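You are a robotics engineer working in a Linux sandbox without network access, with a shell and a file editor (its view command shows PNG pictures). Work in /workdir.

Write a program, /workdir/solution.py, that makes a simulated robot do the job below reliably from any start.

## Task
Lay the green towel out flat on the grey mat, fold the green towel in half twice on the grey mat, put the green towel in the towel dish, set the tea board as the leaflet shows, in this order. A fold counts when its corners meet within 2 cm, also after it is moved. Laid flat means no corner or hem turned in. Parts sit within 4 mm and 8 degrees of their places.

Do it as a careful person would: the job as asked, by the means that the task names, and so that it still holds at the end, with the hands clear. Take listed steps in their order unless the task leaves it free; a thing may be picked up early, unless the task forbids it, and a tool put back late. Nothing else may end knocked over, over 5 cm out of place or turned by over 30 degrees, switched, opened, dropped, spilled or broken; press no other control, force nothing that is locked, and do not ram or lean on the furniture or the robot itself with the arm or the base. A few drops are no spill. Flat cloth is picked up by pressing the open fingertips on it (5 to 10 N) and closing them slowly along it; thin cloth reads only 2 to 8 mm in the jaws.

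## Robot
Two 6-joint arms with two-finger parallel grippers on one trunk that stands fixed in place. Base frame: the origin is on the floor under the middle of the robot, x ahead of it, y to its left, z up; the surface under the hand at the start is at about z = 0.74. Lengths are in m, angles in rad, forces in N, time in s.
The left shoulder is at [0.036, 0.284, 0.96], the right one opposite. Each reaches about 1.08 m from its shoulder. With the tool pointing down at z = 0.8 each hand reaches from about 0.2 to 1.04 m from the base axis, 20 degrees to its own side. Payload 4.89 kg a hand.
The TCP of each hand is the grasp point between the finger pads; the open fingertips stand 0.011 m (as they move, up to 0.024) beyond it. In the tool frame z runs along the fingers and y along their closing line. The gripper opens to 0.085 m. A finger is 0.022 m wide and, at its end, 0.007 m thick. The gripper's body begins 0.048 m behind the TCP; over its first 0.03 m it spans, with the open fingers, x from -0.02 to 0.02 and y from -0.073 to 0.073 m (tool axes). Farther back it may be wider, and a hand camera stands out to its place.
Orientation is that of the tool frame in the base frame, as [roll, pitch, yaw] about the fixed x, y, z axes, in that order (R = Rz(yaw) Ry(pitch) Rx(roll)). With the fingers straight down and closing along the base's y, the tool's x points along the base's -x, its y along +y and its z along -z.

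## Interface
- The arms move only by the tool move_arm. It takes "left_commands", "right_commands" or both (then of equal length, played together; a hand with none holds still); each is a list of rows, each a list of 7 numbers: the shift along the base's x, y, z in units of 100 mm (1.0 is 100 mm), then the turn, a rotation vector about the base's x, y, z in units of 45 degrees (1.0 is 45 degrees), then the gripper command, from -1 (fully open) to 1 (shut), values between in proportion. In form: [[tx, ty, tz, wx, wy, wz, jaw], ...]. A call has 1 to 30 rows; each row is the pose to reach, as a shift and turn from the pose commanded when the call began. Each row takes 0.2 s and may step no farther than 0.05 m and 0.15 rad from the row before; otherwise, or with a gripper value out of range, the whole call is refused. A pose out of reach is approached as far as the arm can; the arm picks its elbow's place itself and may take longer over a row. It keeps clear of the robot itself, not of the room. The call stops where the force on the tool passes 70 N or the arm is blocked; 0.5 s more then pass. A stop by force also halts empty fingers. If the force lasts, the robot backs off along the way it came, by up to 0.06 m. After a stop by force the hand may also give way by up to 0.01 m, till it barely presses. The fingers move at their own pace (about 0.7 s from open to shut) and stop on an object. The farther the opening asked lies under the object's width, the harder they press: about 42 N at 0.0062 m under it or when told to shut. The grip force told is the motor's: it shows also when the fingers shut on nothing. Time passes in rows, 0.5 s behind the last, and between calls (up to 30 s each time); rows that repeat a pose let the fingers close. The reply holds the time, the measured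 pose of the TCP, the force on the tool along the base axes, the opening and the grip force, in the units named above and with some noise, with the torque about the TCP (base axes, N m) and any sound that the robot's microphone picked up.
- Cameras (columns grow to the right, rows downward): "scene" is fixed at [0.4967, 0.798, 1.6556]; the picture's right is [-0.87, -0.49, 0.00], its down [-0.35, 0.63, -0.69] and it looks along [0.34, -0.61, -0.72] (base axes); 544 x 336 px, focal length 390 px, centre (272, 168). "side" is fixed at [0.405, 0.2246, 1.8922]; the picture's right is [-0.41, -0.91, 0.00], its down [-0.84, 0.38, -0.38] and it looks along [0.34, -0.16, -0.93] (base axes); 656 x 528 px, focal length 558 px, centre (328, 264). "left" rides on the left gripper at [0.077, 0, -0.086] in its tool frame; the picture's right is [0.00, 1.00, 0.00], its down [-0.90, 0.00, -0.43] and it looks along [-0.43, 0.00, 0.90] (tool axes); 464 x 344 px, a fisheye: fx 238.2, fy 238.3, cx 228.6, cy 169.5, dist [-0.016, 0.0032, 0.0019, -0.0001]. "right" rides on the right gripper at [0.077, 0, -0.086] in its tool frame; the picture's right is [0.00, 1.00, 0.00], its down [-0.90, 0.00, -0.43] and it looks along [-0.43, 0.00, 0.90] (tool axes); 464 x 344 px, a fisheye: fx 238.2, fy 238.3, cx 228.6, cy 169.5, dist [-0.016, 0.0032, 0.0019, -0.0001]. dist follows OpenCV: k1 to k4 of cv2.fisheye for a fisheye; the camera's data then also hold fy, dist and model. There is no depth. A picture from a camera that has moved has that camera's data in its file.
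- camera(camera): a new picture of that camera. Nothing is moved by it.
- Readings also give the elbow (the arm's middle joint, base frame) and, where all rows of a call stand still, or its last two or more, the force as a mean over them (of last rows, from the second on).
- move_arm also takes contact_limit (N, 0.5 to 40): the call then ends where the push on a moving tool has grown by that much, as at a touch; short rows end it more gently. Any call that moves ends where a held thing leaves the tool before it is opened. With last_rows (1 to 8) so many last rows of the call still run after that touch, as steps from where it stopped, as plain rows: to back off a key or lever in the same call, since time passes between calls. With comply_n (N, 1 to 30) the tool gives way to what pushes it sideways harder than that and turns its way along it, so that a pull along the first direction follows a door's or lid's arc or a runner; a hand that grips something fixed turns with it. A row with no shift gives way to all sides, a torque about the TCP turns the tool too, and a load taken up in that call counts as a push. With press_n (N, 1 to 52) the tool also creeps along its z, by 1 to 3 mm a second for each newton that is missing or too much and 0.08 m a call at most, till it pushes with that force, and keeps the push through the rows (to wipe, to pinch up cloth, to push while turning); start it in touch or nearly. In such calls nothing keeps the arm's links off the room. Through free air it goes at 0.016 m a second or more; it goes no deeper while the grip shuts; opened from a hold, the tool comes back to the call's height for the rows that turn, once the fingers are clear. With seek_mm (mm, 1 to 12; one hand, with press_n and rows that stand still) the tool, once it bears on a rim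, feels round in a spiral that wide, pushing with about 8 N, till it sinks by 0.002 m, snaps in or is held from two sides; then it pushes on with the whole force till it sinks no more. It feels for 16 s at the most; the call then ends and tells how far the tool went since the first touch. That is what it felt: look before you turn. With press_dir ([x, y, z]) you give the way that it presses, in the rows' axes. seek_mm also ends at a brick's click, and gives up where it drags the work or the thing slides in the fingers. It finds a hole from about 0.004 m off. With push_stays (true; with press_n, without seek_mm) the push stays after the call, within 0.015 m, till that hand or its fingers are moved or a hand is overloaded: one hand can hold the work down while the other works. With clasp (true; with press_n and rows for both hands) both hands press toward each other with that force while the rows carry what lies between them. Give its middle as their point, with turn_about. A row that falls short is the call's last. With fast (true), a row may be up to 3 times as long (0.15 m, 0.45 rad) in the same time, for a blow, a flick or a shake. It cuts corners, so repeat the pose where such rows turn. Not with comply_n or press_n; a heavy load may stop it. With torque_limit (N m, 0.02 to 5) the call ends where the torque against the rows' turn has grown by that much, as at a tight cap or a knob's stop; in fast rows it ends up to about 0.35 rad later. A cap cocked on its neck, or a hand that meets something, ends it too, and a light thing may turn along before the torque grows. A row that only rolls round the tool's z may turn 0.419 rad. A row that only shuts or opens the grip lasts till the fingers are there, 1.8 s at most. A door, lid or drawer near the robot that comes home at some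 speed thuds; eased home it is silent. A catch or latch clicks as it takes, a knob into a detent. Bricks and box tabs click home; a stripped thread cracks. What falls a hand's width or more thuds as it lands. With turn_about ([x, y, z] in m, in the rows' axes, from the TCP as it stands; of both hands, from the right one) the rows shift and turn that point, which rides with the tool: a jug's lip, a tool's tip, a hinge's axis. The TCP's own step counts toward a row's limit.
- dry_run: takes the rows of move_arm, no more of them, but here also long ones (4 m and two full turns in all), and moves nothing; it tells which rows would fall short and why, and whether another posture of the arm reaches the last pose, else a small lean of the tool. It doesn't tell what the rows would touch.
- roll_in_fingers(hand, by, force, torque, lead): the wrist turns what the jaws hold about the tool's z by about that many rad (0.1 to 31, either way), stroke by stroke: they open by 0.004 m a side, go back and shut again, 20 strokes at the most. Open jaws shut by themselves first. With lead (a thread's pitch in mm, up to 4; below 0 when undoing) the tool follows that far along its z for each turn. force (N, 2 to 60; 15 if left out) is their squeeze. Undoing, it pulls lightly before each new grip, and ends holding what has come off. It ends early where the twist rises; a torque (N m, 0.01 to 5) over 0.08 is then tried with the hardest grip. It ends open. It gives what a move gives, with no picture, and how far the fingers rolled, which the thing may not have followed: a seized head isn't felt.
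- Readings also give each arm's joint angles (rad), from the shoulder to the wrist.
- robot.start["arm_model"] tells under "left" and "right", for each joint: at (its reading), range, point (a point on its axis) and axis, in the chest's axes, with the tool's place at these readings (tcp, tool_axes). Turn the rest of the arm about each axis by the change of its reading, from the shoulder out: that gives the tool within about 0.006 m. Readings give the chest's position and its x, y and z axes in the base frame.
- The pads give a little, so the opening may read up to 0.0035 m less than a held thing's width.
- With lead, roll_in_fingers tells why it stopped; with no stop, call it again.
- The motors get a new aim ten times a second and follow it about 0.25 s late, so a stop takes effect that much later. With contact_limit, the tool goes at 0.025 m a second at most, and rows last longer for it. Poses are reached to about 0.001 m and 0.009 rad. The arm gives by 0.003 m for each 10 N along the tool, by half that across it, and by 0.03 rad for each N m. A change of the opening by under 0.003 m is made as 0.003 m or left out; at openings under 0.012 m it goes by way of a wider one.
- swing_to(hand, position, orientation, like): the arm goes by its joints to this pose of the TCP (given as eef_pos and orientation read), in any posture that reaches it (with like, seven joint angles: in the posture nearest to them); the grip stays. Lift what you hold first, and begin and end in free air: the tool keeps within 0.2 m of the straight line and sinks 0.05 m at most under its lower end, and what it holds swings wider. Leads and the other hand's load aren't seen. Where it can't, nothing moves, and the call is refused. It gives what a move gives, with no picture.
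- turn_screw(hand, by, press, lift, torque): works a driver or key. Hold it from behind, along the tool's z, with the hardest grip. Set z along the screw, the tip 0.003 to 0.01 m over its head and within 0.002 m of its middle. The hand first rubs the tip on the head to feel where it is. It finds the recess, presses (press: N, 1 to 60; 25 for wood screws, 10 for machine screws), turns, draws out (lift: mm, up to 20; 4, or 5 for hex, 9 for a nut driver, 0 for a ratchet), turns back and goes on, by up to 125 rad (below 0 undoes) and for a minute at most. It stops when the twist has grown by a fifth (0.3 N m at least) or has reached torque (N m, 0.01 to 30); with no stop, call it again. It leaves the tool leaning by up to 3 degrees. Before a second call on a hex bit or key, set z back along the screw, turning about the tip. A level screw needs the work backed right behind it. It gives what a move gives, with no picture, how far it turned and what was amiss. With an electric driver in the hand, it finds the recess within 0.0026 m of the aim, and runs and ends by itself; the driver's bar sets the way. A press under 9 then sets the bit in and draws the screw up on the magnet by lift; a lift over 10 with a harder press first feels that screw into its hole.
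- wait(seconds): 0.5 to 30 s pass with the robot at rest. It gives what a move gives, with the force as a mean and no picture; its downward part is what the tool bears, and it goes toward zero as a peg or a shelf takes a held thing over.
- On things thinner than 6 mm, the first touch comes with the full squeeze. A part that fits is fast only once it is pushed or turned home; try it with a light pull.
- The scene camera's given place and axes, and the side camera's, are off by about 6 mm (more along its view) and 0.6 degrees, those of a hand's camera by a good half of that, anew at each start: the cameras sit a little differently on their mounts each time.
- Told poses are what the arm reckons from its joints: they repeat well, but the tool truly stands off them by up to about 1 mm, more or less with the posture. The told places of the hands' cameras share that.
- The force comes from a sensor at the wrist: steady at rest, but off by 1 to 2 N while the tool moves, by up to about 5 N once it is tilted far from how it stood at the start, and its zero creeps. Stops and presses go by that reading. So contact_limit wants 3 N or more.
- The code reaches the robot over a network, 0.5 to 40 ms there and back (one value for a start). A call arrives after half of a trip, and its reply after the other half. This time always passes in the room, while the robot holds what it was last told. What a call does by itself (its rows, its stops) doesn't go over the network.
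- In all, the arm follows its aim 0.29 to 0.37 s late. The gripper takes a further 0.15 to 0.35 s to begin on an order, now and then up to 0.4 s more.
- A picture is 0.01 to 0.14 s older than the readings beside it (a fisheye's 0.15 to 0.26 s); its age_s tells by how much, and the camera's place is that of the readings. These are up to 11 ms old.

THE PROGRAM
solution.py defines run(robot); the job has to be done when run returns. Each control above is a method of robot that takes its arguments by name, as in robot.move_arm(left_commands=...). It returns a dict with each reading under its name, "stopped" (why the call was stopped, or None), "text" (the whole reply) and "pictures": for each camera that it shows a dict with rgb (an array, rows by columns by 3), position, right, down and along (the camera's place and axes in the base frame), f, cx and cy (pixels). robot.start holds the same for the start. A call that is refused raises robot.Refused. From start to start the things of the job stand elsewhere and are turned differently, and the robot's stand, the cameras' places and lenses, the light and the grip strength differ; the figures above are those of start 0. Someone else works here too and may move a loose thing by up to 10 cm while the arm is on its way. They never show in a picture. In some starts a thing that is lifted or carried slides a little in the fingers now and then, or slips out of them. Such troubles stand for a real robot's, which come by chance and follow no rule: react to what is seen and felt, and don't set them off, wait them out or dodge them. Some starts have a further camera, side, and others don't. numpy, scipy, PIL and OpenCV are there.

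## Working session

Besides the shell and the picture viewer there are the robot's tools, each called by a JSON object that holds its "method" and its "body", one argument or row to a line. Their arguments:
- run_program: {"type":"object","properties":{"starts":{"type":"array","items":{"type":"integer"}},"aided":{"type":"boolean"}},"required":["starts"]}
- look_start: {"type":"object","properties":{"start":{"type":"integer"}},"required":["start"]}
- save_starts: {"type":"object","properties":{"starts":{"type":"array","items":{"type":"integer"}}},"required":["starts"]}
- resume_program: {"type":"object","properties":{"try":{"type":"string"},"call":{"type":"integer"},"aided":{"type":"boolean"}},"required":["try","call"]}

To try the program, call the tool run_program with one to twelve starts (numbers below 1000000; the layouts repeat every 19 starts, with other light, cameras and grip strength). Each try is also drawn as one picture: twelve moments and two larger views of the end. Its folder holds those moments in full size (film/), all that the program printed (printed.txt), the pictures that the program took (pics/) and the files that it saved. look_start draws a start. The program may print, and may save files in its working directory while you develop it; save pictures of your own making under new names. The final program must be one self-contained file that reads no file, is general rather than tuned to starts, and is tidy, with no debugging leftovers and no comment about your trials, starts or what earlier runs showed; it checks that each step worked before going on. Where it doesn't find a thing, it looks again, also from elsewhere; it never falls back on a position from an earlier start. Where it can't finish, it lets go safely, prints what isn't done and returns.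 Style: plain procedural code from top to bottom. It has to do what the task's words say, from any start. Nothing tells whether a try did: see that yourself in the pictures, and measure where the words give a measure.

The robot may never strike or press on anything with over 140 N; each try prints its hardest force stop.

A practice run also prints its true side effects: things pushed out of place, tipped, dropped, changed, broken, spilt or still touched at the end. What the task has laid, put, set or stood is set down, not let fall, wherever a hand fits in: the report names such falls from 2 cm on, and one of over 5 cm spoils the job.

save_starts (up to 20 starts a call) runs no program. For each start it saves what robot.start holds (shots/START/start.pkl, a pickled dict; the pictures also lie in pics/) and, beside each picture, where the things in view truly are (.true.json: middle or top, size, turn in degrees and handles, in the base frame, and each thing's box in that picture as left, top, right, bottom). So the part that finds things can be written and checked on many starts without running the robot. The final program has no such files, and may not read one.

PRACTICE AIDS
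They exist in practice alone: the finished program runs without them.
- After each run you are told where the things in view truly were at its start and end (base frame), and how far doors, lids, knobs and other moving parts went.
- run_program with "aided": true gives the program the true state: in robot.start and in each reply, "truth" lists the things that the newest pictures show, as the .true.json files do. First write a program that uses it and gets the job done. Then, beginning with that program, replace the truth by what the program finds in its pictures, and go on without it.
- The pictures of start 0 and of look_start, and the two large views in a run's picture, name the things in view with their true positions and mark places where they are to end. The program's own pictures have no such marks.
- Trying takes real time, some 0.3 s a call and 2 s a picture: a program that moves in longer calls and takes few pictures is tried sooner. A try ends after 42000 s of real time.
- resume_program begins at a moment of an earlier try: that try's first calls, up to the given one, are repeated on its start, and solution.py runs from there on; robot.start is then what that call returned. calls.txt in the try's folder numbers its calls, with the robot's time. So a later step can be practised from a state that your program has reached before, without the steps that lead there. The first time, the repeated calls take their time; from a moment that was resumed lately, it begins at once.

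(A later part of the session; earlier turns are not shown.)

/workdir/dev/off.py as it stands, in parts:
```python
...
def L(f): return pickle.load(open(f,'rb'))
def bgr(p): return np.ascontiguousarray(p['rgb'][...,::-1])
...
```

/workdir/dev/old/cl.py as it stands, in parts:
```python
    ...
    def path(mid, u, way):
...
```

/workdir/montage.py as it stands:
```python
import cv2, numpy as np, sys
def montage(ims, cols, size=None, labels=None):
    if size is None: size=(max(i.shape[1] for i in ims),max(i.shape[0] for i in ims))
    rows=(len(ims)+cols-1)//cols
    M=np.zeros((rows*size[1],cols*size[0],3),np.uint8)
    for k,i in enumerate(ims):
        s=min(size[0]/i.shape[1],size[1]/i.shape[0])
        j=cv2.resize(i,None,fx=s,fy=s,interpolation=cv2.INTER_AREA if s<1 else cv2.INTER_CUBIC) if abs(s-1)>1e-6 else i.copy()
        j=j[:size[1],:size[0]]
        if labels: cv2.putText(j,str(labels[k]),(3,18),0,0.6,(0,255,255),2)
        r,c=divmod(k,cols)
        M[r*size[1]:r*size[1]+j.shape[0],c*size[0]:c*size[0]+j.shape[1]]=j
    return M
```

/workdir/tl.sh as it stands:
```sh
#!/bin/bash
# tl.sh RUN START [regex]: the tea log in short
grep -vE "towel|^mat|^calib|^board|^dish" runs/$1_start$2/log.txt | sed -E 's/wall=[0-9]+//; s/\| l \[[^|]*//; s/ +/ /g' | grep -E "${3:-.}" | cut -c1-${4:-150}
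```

{"method": "run_program", "body": {
  "starts": [0,7,4,24,36,53],
  "aided": true
}}

```text
start 0: the program ran to its end; ended at 294 s after 149 calls; force stops 0; side effects: none; picture: runs/066_start0/film.png
truly, at the start (base frame, m): green towel middle [0.973, -0.197, 0.758], its own corners [[0.983, -0.15, 0.741], [1.053, -0.249, 0.766], [0.984, -0.303, 0.741], [0.864, -0.089, 0.741]], 32% lying open; grey mat top [0.81, 0.37, 0.741], turned -90.0 degrees; towel dish top [0.885, 0.027, 0.744], turned -90.0 degrees; tea board middle [0.643, 0.024, 0.75], turned 92.0 degrees; clay teapot middle [0.761, -0.162, 0.766], turned -94.0 degrees; tea strainer middle [0.716, -0.289, 0.759], turned -172.0 degrees; teapot lid middle [0.779, -0.257, 0.756], turned -94.0 degrees; tasting cup middle [0.653, -0.111, 0.757], turned 87.0 degrees; tasting cup middle [0.642, -0.185, 0.757], turned -84.0 degrees; tasting cup middle [0.64, -0.26, 0.757], turned -64.0 degrees; leaflet middle [0.57, -0.447, 0.873], turned 0.0 degrees; brown sugar jar middle [0.605, -0.605, 0.807], turned 0.0 degrees; syrup stand middle [0.77, -0.65, 0.764], turned 0.0 degrees; pump collar middle [0.495, -0.63, 0.755], turned 0.0 degrees; honey jar middle [0.935, -0.605, 0.807], turned 0.0 degrees
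truly, at the end (base frame, m): green towel middle [0.973, -0.197, 0.758], its own corners [[0.983, -0.15, 0.741], [1.053, -0.249, 0.766], [0.984, -0.303, 0.741], [0.864, -0.089, 0.741]], 32% lying open; grey mat top [0.81, 0.37, 0.741], turned -90.0 degrees; towel dish top [0.885, 0.027, 0.744], turned -90.0 degrees; tea board middle [0.643, 0.024, 0.75], turned 92.0 degrees; clay teapot middle [0.609, 0.022, 0.782], turned 92.0 degrees; tea strainer middle [0.61, 0.022, 0.797], turned -164.0 degrees; teapot lid middle [0.61, 0.023, 0.826], turned -99.0 degrees; tasting cup middle [0.686, 0.026, 0.773], turned 102.0 degrees; tasting cup middle [0.684, 0.088, 0.773], turned -84.0 degrees; tasting cup middle [0.688, -0.036, 0.773], turned -63.0 degrees; towel dish middle [0.885, 0.027, 0.75], turned -90.0 degrees; leaflet middle [1.139, 0.0, 0.873], turned -90.0 degrees

start 7: the program ran to its end; ended at 285 s after 145 calls; force stops 0; side effects: none; picture: runs/066_start7/film.png
truly, at the start (base frame, m): green towel middle [0.939, -0.115, 0.761], its own corners [[0.97, -0.043, 0.741], [1.022, -0.169, 0.741], [0.902, -0.136, 0.789], [0.889, -0.007, 0.741]], 31% lying open; grey mat top [0.81, 0.47, 0.741], turned -90.0 degrees; towel dish top [0.885, 0.127, 0.744], turned -90.0 degrees; tea board middle [0.656, 0.155, 0.75], turned -98.0 degrees; clay teapot middle [0.738, -0.051, 0.766], turned -70.0 degrees; tea strainer middle [0.709, -0.165, 0.759], turned -95.0 degrees; teapot lid middle [0.771, -0.174, 0.756], turned -93.0 degrees; tasting cup middle [0.645, 0.01, 0.757], turned -102.0 degrees; tasting cup middle [0.617, -0.105, 0.757], turned 25.0 degrees; tasting cup middle [0.64, -0.188, 0.757], turned 108.0 degrees; leaflet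 middle [0.57, -0.347, 0.873], turned 0.0 degrees; brown sugar jar middle [0.605, -0.505, 0.807], turned 0.0 degrees; towel dish middle [0.885, 0.127, 0.75], turned -90.0 degrees; syrup stand middle [0.77, -0.55, 0.764], turned 0.0 degrees
truly, at the end (base frame, m): green towel middle [0.939, -0.115, 0.761], its own corners [[0.97, -0.043, 0.741], [1.022, -0.169, 0.741], [0.902, -0.136, 0.789], [0.889, -0.007, 0.741]], 31% lying open; grey mat top [0.81, 0.47, 0.741], turned -90.0 degrees; towel dish top [0.885, 0.127, 0.744], turned -90.0 degrees; tea board middle [0.656, 0.155, 0.75], turned -98.0 degrees; clay teapot middle [0.693, 0.15, 0.782], turned -98.0 degrees; tea strainer middle [0.693, 0.151, 0.797], turned -96.0 degrees; teapot lid middle [0.693, 0.151, 0.826], turned -86.0 degrees; tasting cup middle [0.614, 0.161, 0.773], turned -101.0 degrees; tasting cup middle [0.606, 0.099, 0.773], turned 25.0 degrees; tasting cup middle [0.625, 0.224, 0.773], turned -85.0 degrees; towel dish middle [0.885, 0.127, 0.75], turned -90.0 degrees

start 4: the program ran to its end; ended at 323 s after 172 calls; force stops 0; side effects: none; picture: runs/066_start4/film.png
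truly, at the start (base frame, m): green towel middle [0.939, -0.207, 0.761], its own corners [[0.978, -0.145, 0.741], [1.016, -0.274, 0.741], [0.872, -0.194, 0.767], [0.874, -0.116, 0.741]], 26% lying open; grey mat top [0.81, 0.37, 0.741], turned -90.0 degrees; towel dish top [0.885, 0.027, 0.744], turned -90.0 degrees; tea board middle [0.676, 0.118, 0.751], turned -179.0 degrees; clay teapot middle [0.705, -0.164, 0.766], turned -89.0 degrees; tea strainer middle [0.696, -0.266, 0.759], turned -53.0 degrees; teapot lid middle [0.778, -0.276, 0.756], turned -174.0 degrees; tasting cup middle [0.666, -0.065, 0.757], turned -114.0 degrees; tasting cup middle [0.618, -0.191, 0.757], turned -73.0 degrees; tasting cup middle [0.618, -0.295, 0.757], turned -125.0 degrees; pump barrel middle [0.436, -0.755, 0.814], turned 0.0 degrees; pump collar middle [0.495, -0.63, 0.755], turned 0.0 degrees; brown sugar jar middle [0.605, -0.605, 0.807], turned 0.0 degrees; pump plunger middle [0.548, -0.755, 0.785], turned 0.0 degrees; leaflet middle [0.57, -0.446, 0.873], turned 0.0 degrees; parts drainer middle [0.52, -0.755, 0.764], turned 0.0 degrees
truly, at the end (base frame, m): green towel middle [0.939, -0.207, 0.761], its own corners [[0.978, -0.145, 0.741], [1.016, -0.274, 0.741], [0.872, -0.194, 0.767], [0.874, -0.116, 0.741]], 26% lying open; grey mat top [0.81, 0.37, 0.741], turned -90.0 degrees; towel dish top [0.885, 0.027, 0.744], turned -90.0 degrees; tea board middle [0.676, 0.118, 0.751], turned -179.0 degrees; clay teapot middle [0.676, 0.082, 0.782], turned -179.0 degrees; tea strainer middle [0.678, 0.082, 0.798], turned -53.0 degrees; teapot lid middle [0.679, 0.081, 0.826], turned -174.0 degrees; tasting cup middle [0.675, 0.16, 0.774], turned -122.0 degrees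; tasting cup middle [0.613, 0.159, 0.774], turned -65.0 degrees; tasting cup middle [0.738, 0.162, 0.774], turned -85.0 degrees; towel dish middle [0.885, 0.027, 0.75], turned -90.0 degrees

start 24: the program ran to its end; ended at 283 s after 145 calls; force stops 0; side effects: none; picture: runs/066_start24/film.png
truly, at the start (base frame, m): green towel middle [0.935, -0.214, 0.759], its own corners [[0.974, -0.144, 0.741], [0.998, -0.277, 0.741], [0.902, -0.192, 0.776], [0.895, -0.11, 0.741]], 26% lying open; grey mat top [0.81, 0.37, 0.741], turned -90.0 degrees; towel dish top [0.885, 0.027, 0.744], turned -90.0 degrees; tea board middle [0.676, 0.031, 0.75], turned -82.0 degrees; clay teapot middle [0.726, -0.144, 0.766], turned 94.0 degrees; tea strainer middle [0.732, -0.299, 0.759], turned 3.0 degrees; teapot lid middle [0.779, -0.237, 0.756], turned -95.0 degrees; tasting cup middle [0.651, -0.119, 0.757], turned -86.0 degrees; tasting cup middle [0.622, -0.186, 0.757], turned -79.0 degrees; tasting cup middle [0.648, -0.269, 0.757], turned -10.0 degrees; leaflet middle [0.57, -0.447, 0.873], turned 0.0 degrees; brown sugar jar middle [0.605, -0.605, 0.807], turned 0.0 degrees
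truly, at the end (base frame, m): green towel middle [0.935, -0.214, 0.759], its own corners [[0.974, -0.144, 0.741], [0.998, -0.277, 0.741], [0.902, -0.192, 0.776], [0.895, -0.11, 0.741]], 26% lying open; grey mat top [0.81, 0.37, 0.741], turned -90.0 degrees; towel dish top [0.885, 0.027, 0.744], turned -90.0 degrees; tea board middle [0.676, 0.031, 0.75], turned -82.0 degrees; clay teapot middle [0.714, 0.037, 0.782], turned -82.0 degrees; tea strainer middle [0.714, 0.038, 0.797], turned 5.0 degrees; teapot lid middle [0.714, 0.037, 0.826], turned -95.0 degrees; tasting cup middle [0.634, 0.025, 0.773], turned -86.0 degrees; tasting cup middle [0.644, -0.035, 0.773], turned -78.0 degrees; tasting cup middle [0.627, 0.088, 0.773], turned -11.0 degrees; towel dish middle [0.885, 0.027, 0.75], turned -90.0 degrees; leaflet middle [1.17, -0.025, 0.873], turned -88.0 degrees

start 36: the program ran to its end; ended at 282 s after 145 calls; force stops 0; side effects: none; picture: runs/066_start36/film.png
truly, at the start (base frame, m): green towel middle [0.95, -0.163, 0.761], its own corners [[0.982, -0.097, 0.741], [1.016, -0.218, 0.741], [0.928, -0.16, 0.787], [0.908, -0.069, 0.741]], 25% lying open; grey mat top [0.81, 0.42, 0.741], turned -90.0 degrees; towel dish top [0.885, 0.077, 0.744], turned -90.0 degrees; tea board middle [0.666, 0.088, 0.75], turned 103.0 degrees; clay teapot middle [0.715, -0.099, 0.766], turned -86.0 degrees; tea strainer middle [0.709, -0.228, 0.759], turned -94.0 degrees; teapot lid middle [0.779, -0.194, 0.756], turned -94.0 degrees; tasting cup middle [0.625, -0.068, 0.757], turned -83.0 degrees; tasting cup middle [0.637, -0.159, 0.757], turned -106.0 degrees; tasting cup middle [0.576, -0.243, 0.757], turned 130.0 degrees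; leaflet middle [0.57, -0.397, 0.873], turned 0.0 degrees; brown sugar jar middle [0.605, -0.555, 0.807], turned 0.0 degrees; syrup stand middle [0.77, -0.6, 0.764], turned 0.0 degrees; honey jar middle [0.935, -0.555, 0.807], turned 0.0 degrees
truly, at the end (base frame, m): green towel middle [0.95, -0.163, 0.761], its own corners [[0.982, -0.097, 0.741], [1.016, -0.218, 0.741], [0.928, -0.16, 0.787], [0.908, -0.069, 0.741]], 25% lying open; grey mat top [0.81, 0.42, 0.741], turned -90.0 degrees; towel dish top [0.885, 0.077, 0.744], turned -90.0 degrees; tea board middle [0.666, 0.088, 0.75], turned 103.0 degrees; clay teapot middle [0.63, 0.082, 0.782], turned 103.0 degrees; tea strainer middle [0.63, 0.081, 0.797], turned -94.0 degrees; teapot lid middle [0.63, 0.08, 0.826], turned -93.0 degrees; tasting cup middle [0.707, 0.098, 0.773], turned -83.0 degrees; tasting cup middle [0.694, 0.158, 0.773], turned -106.0 degrees; tasting cup middle [0.719, 0.038, 0.773], turned 11.0 degrees; towel dish middle [0.885, 0.077, 0.75], turned -90.0 degrees

start 53: the program ran to its end; ended at 117 s after 63 calls; force stops 0; side effects: none; picture: runs/066_start53/film.png
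truly, at the start (base frame, m): green towel middle [0.943, -0.213, 0.761], its own corners [[0.977, -0.14, 0.741], [1.004, -0.273, 0.741], [0.925, -0.265, 0.759], [0.908, -0.092, 0.741]], 32% lying open; grey mat top [0.81, 0.37, 0.741], turned -90.0 degrees; towel dish top [0.885, 0.027, 0.744], turned -90.0 degrees; tea board middle [0.674, 0.032, 0.75], turned -87.0 degrees; clay teapot middle [0.72, -0.147, 0.766], turned -86.0 degrees; tea strainer middle [0.739, -0.268, 0.759], turned -2.0 degrees; teapot lid middle [0.797, -0.265, 0.756], turned -90.0 degrees; tasting cup middle [0.639, -0.119, 0.757], turned -160.0 degrees; tasting cup middle [0.635, -0.188, 0.757], turned -90.0 degrees; tasting cup middle [0.657, -0.261, 0.757], turned 176.0 degrees; pump barrel middle [0.436, -0.755, 0.814], turned 0.0 degrees; pump collar middle [0.495, -0.63, 0.755], turned 0.0 degrees; brown sugar jar middle [0.605, -0.605, 0.807], turned 0.0 degrees; pump plunger middle [0.548, -0.755, 0.785], turned 0.0 degrees; parts drainer middle [0.52, -0.755, 0.764], turned 0.0 degrees; leaflet middle [0.57, -0.446, 0.873], turned 0.0 degrees
truly, at the end (base frame, m): green towel middle [0.943, -0.213, 0.761], its own corners [[0.977, -0.14, 0.741], [1.004, -0.273, 0.741], [0.925, -0.265, 0.759], [0.908, -0.092, 0.741]], 32% lying open; grey mat top [0.81, 0.37, 0.741], turned -90.0 degrees; towel dish top [0.885, 0.027, 0.744], turned -90.0 degrees; tea board middle [0.674, 0.032, 0.75], turned -87.0 degrees; clay teapot middle [0.71, 0.034, 0.782], turned -87.0 degrees; tea strainer middle [0.676, -0.198, 0.758], turned 15.0 degrees; teapot lid middle [0.8, -0.266, 0.756], turned -90.0 degrees; tasting cup middle [0.639, -0.119, 0.757], turned -160.0 degrees; tasting cup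 middle [0.635, -0.188, 0.757], turned -90.0 degrees; tasting cup middle [0.657, -0.261, 0.757], turned 176.0 degrees; towel dish middle [0.885, 0.027, 0.75], turned -90.0 degrees
trouble the strainer was not found
```

```bash
cd /workdir; ./tl.sh 066 53 | sed -n '/STEP 1/,$p' | grep -vE "found (cup|small|lid)"; cat runs/066_start53/calls.txt | sed -n '44,58p' | cut -c1-200; for s in 0 7 4 24 36; do echo "== $s"; ./tl.sh 066 $s 'SITS|lowered|true|not taken' | sed -E 's/ foot.*//; s/ force.*bearing/ b/; s/ w .*//; s/ 0\. *\]/]/; s/true (\w+)( ring)? error/\1/; s/lowered \w+//; s/ turned 0.0//' | tr '\n' ' ' | sed -E 's/(SITS \w+ \[[^]]*\])/\1\n/g'; done
```

```text
STEP 1
 found teapot [0.7109 0.042 0.74 ] 1.00
 found teapot [0.7094 0.0352 0.756 ] 1.00
 found strainer [ 0.7393 -0.2654 0.74 ] 0.98
 found strainer [ 0.7366 -0.2573 0.756 ] 0.95
 grip strainer yaw 3.90 -> 4.81 lean 0.6 room 0.0119 0.0120
 found strainer [ 0.7393 -0.2678 0.74 ] 1.00
 true strainer error [0.3 0.6] foot 0.74 tilt 0 yaw -2.0 
gripped t=96.5 | r [0.7477, -0.259, 0.7926] F[-1.6, -1.0, 0.3] w=0.0396
flicker t=99.3 stopped in row 5 (right hand): the held thing left the tool; | r [0.7485, -0.2594, 0.9304] F[-1.3, -1.2, -0.3] w=0.0333
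carried t=103.1 | r [0.7015, 0.0893, 0.9434] F[-0.2, -0.6, -0.2] w=0.0333
 found teapot [0.7106 0.036 0.756 ] 0.97
 spout widths 7.5 0.0
 true teapot error [0.8 1.6] foot 0.756 tilt 0 yaw -87.0 spout error 3.5
 found teapot [0.7109 0.0416 0.74 ] 1.00
 found teapot [0.7092 0.0348 0.756 ] 0.99
 found teapot [0.7134 0.0393 0.74 ] 0.99
 found teapot [0.7082 0.0356 0.756 ] 0.97
 found teapot [0.7127 0.0345 0.74 ] 0.93
 found teapot [0.7097 0.0363 0.756 ] 0.93
TROUBLE the strainer was not found
44 86.2 s move_arm
45 86.2 s camera
46 89.7 s move_arm
47 89.7 s camera
48 91.7 s move_arm
49 94.3 s move_arm
50 96.5 s move_arm
51 97.8 s move_arm
52 99.3 s move_arm
53 103.1 s move_arm
54 104.3 s move_arm
55 104.4 s camera
56 108.2 s move_arm
57 108.2 s camera
58 110.9 s move_arm
== 0
 teapot [0.5 0.5]  teapot [0.3 0.8]  teapot [0.6 0.7]  teapot [0.5 0.7]  big [ 0.3 -0.5]   high 0.0005 b [-63.6 -36.]  teapot [ 0.6 -0.8]  SITS teapot [ 0.8 -1.1]
 turned 0.6  strainer [1. 0.1]  teapot [ 1.1 -0.8]   high -0.0002 b [ 12.3 122.9 -0. ]  strainer [-0.2 0.3]  SITS strainer [0.8 0.1]
  lid [0.9 0.1]  strainer [-0.2 0.1]   high 0.0003 b [192.5 -73.3]  lid [-1.4 -0.2]  SITS lid [-1.2 1.7]
  cup [ 0.3 -0.2]  small [2. 0.3]   high 0.0003 b [-140.3 -450.2]  cup [ 0.7 -0.1]  SITS cup [0.8 0.1]
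  cup [0.6 0.5]  small [1.1 1.3]   high 0.0006 b [-191.2 -73.2]  cup [ 0.1 -0. ]  SITS cup [1.2 0.3]
  cup [0.6 0.4]  small [ 1.9 -0.6]   high 0.0002 b [285.4 114. -0. ]  cup [0.6 0.5]  SITS cup [0.6 0.6]
 == 7
 teapot [0. 1.6]  teapot [0.3 2.1]  teapot [0.3 1.7]  big [0.8 1.2]   high 0.0004 b [-72.8 -11.9]  teapot [0.3 1.6]  SITS teapot [0.3 0.3]
 turned 0.7  strainer [-0. 1.1]  teapot [0.3 1.6]   high -0.0000 b [-108.2 274.4]  strainer [-0.3 1.6]  SITS strainer [0.4]
  lid [1. 1.6]  strainer [-0.3 1.8]   high 0.0001 b [137.6 200.5 -0. ]  lid [-0.5 3.2]  SITS lid [-0.2 2.4]
  cup [0.4 1.8]  small [-0.6 0.8]   high 0.0004 b [ 48.3 124.1 -0. ]  cup [0.2 0.7]  SITS cup [-0.6 0.2]
  cup [0.5 1.7]  small [-0.4 -0.3]   high -0.0007 b [-60.7 -5.2]  cup [0.1 1.1]  SITS cup [-0.5 0.2]
  cup [0. 1.2]  small [-0.8 2.1]   high 0.0005 b [ -3.1 328.8]  cup [-0.2 1. ]  SITS cup [1.7 1.8]
 == 4
 teapot [0.3 1.1]  teapot [0.4 1.7]  teapot [0.2 1.5]  big [ 0.6 -0.3]   high 0.0007 b [-8.3 36.2]  teapot [1. 0.3]  SITS teapot [-0.2 0.1]
 turned 0.4  strainer [0.6 0.3]  teapot [1.3 0.2]   high -0.0004 b [-67.6 74.2]  strainer [0.5 0.1]  SITS strainer [ 0.1 -0.1]
  lid [0.7 0.7]  strainer [1.1 0.2]   high 0.0007 b [-27.2 31.2]  lid [0.6 2.7]  SITS lid [1.5 1.5]
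  cup [0.8 0.5] not taken t=174.9 | r [0.6666, -0.0643, 0.7923] F[0.2, 0.5, -1.0] w=0.0389  cup [0.9 0.5]  small [0.2 1.6]   high 0.0010 b [-36.1 -76.3]  cup [0.7 1. ]  SITS cup [0.2 0.5]
  cup [0.4 0.3]  small [-0.5 0.8]   high 0.0015 b [-21.8 -43.5]   high 0.0015 b [-70.1 1.1]   high 0.0015 b [-95.3 14.6]   high 0.0015 b [-142.3 -99.]   high 0.0015 b [-142.4 -48.9]  cup [0.8 0.3]  SITS cup [-0. 0.5]
  cup [0.1 0.9]  small [1.6 1.6]   high 0.0011 b [-223.9 123.2]   high 0.0011 b [-124.2 -12.2]   high 0.0011 b [-128.2 -33.2]   high 0.0011 b [-101. 12.9]   high 0.0011 b [-67.2 -48.5]  cup [0.2 0.1]  SITS cup [0.3 0.4]
 == 24
 teapot [ 1.1 -0.3]  teapot [0.4 0.5]  teapot [0.9 0.3]  big [1.2 1.3]   high 0.0001 b [-94.6 -31.1]  teapot [0.3 1.4]  SITS teapot [0.9 2.1]
 turned 0.4  strainer [0.2 0.6]  teapot [0.4 1. ]   high -0.0003 b [-332.2 -40.6]  strainer [0.3 1.1]  SITS strainer [0.9 0.1]
  lid [0.1 0.8]  strainer [0.2 0.8]   high 0.0000 b [ 18.3 -78.9]  lid [2.1 2.3]  SITS lid [1.9 0.5]
  cup [0.3 1.2]  small [-0.3 0.9]   high 0.0005 b [-426.7 173.6]  cup [1. 1.1]  SITS cup [-0.1 -0.1]
  cup [0.5 0.9]  small [0.2]   high 0.0008 b [ 37.3 116.6 -0. ]  cup [1.1 0.5]  SITS cup [1. 0.6]
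  cup [1.3 0.2]  small [-0.1 2.1]   high 0.0006 b [-92.2 48.8 -0. ]  cup [0.4 0.6]  SITS cup [0.6 0.8]
 == 36
 teapot [-0.8 1.2]  teapot [-1.1 1.7]  teapot [-1.1 1.3]  big [-1.1 1.5]   high 0.0000 b [-83.7 -83.4]  teapot [-0.5 0.3]  SITS teapot [-0.8 0.8]
 turned 1.0  strainer [0.1 1.1]  teapot [-0.6 0.6]   high -0.0003 b [31. 67.9 -0. ]  strainer [-0.8 0.8]  SITS strainer [-0.2 -0.9]
  lid [-0.1 1.1]  strainer [-0.8 0.8]   high -0.0003 b [138.5 -10.5]  lid [-3.4 2.8]  SITS lid [-2.6 1. ]
  cup [-0. 0.7]  small [0.8 1.4]   high -0.0003 b [ -35.9 -152.2]  cup [-0.1 1.4]  SITS cup [0.1 0.7]
  cup [0. 0.6]  small [0.9 2.5]   high 0.0004 b [139.1 15.9 -0. ]  cup [-1.1 0.8]  SITS cup [-0.3 -0.3]
  cup [-0.7 0.7]  small [0.2 0.1]   high -0.0011 b [-135.9 -52.]  cup [-0.8 0.6]  SITS cup [-1.7 0.7]
 
```

```bash
cd /workdir && ./tl.sh 066 4 | sed -n '/STEP 3/,/STEP 4/p' | grep -vE "found" | head -12; grep -h "flicker" runs/066_start53/log.txt | cut -c1-900; cat runs/066_start53/printed.txt; rm -f v/a.png; python3 - <<'E'
import sys; sys.path.insert(0,'dev')
from off import *
fs=sorted(glob.glob('runs/066_start53/k*.pkl'))
for f in fs[-7:]: print(f,[(t['name'],t['centre'],t['tilt'],t['foot_top_z'],t['size']) for t in L(f)['truth'] if t['name'] in('tea strainer',)])
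ims=[bgr(L(f)) for f in (fs[-6],fs[-4],fs[-3])]
cv2.imwrite('v/a.png',np.hstack(ims))
fs=sorted(glob.glob('runs/066_start4/k*cup.pkl'))
for f in fs[:2]: print(f,[(t['centre'],t['tilt'],t['yaw']) for t in L(f)['truth'] if t['name'] in('tasting cup',)])
E
```

```text
STEP 3
 grip cup yaw 5.46 -> 5.46 lean 0.0 room 0.0120 0.0120
 true cup error [0.8 0.5] foot 0.74 tilt 0 yaw -114.0 
gripped t=173.5 | r [0.6668, -0.0644, 0.7802] F[-0.3, 0.6, 0.0] w=0.0389
not taken t=174.9 | r [0.6666, -0.0643, 0.7923] F[0.2, 0.5, -1.0] w=0.0389
 grip cup yaw 5.59 -> 5.46 lean 0.0 room 0.0120 0.0120
 true cup error [0.9 0.5] foot 0.74 tilt 0 yaw -114.0 
gripped t=194.4 | r [0.7333, -0.0357, 0.7801] F[0.1, 0.6, -0.1] w=0.0439
carried t=199.2 | r [0.6293, 0.1967, 0.8945] F[0.0, 0.2, -0.7] w=0.0439
 true small ring error [0.2 1.6] foot 0.74 tilt 1 yaw -179.0 
 lowered cup high 0.0010 force [0.2 0.2 0.5] bearing [-36.1 -76.3 0. ] w 0.0439 19.5
 true cup error [0.7 1. ] foot 0.757 tilt 1 yaw -122.0 
flicker t=99.3 wall=118 stopped in row 5 (right hand): the held thing left the tool; | l [0.5103, 0.5186, 1.1208] F[0.5, -0.9, -0.3] w=0.0851 | r [0.7485, -0.2594, 0.9304] F[-1.3, -1.2, -0.3] w=0.0333
trouble the strainer was not found
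runs/066_start53/k015_right_tea.pkl [('tea strainer', [0.739, -0.268, 0.759], 0, [0.74, 0.779], [0.041, 0.041, 0.039])]
runs/066_start53/k016_right_close_strainer.pkl [('tea strainer', [0.739, -0.268, 0.759], 0, [0.74, 0.779], [0.041, 0.041, 0.039])]
runs/066_start53/k017_right_close_teapot.pkl [('tea strainer', [0.676, -0.198, 0.758], 81, [0.727, 0.79], [0.041, 0.041, 0.039])]
runs/066_start53/k018_right_tea.pkl [('tea strainer', [0.676, -0.198, 0.758], 81, [0.727, 0.79], [0.041, 0.041, 0.039])]
runs/066_start53/k019_right_tea.pkl [('tea strainer', [0.676, -0.198, 0.758], 81, [0.727, 0.79], [0.041, 0.041, 0.039])]
runs/066_start53/k020_right_tea.pkl [('tea strainer', [0.676, -0.198, 0.758], 81, [0.727, 0.79], [0.041, 0.041, 0.039])]
runs/066_start53/k021_right_tea.pkl [('tea strainer', [0.676, -0.198, 0.758], 81, [0.727, 0.79], [0.041, 0.041, 0.039])]
runs/066_start4/k024_right_close_cup.pkl [([0.666, -0.065, 0.757], 0, -114.0), ([0.618, -0.191, 0.757], 0, -73.0), ([0.618, -0.295, 0.757], 0, -125.0)]
runs/066_start4/k026_right_close_cup.pkl [([0.732, -0.036, 0.757], 0, -114.0), ([0.618, -0.191, 0.757], 0, -73.0), ([0.618, -0.295, 0.757], 0, -125.0)]
```

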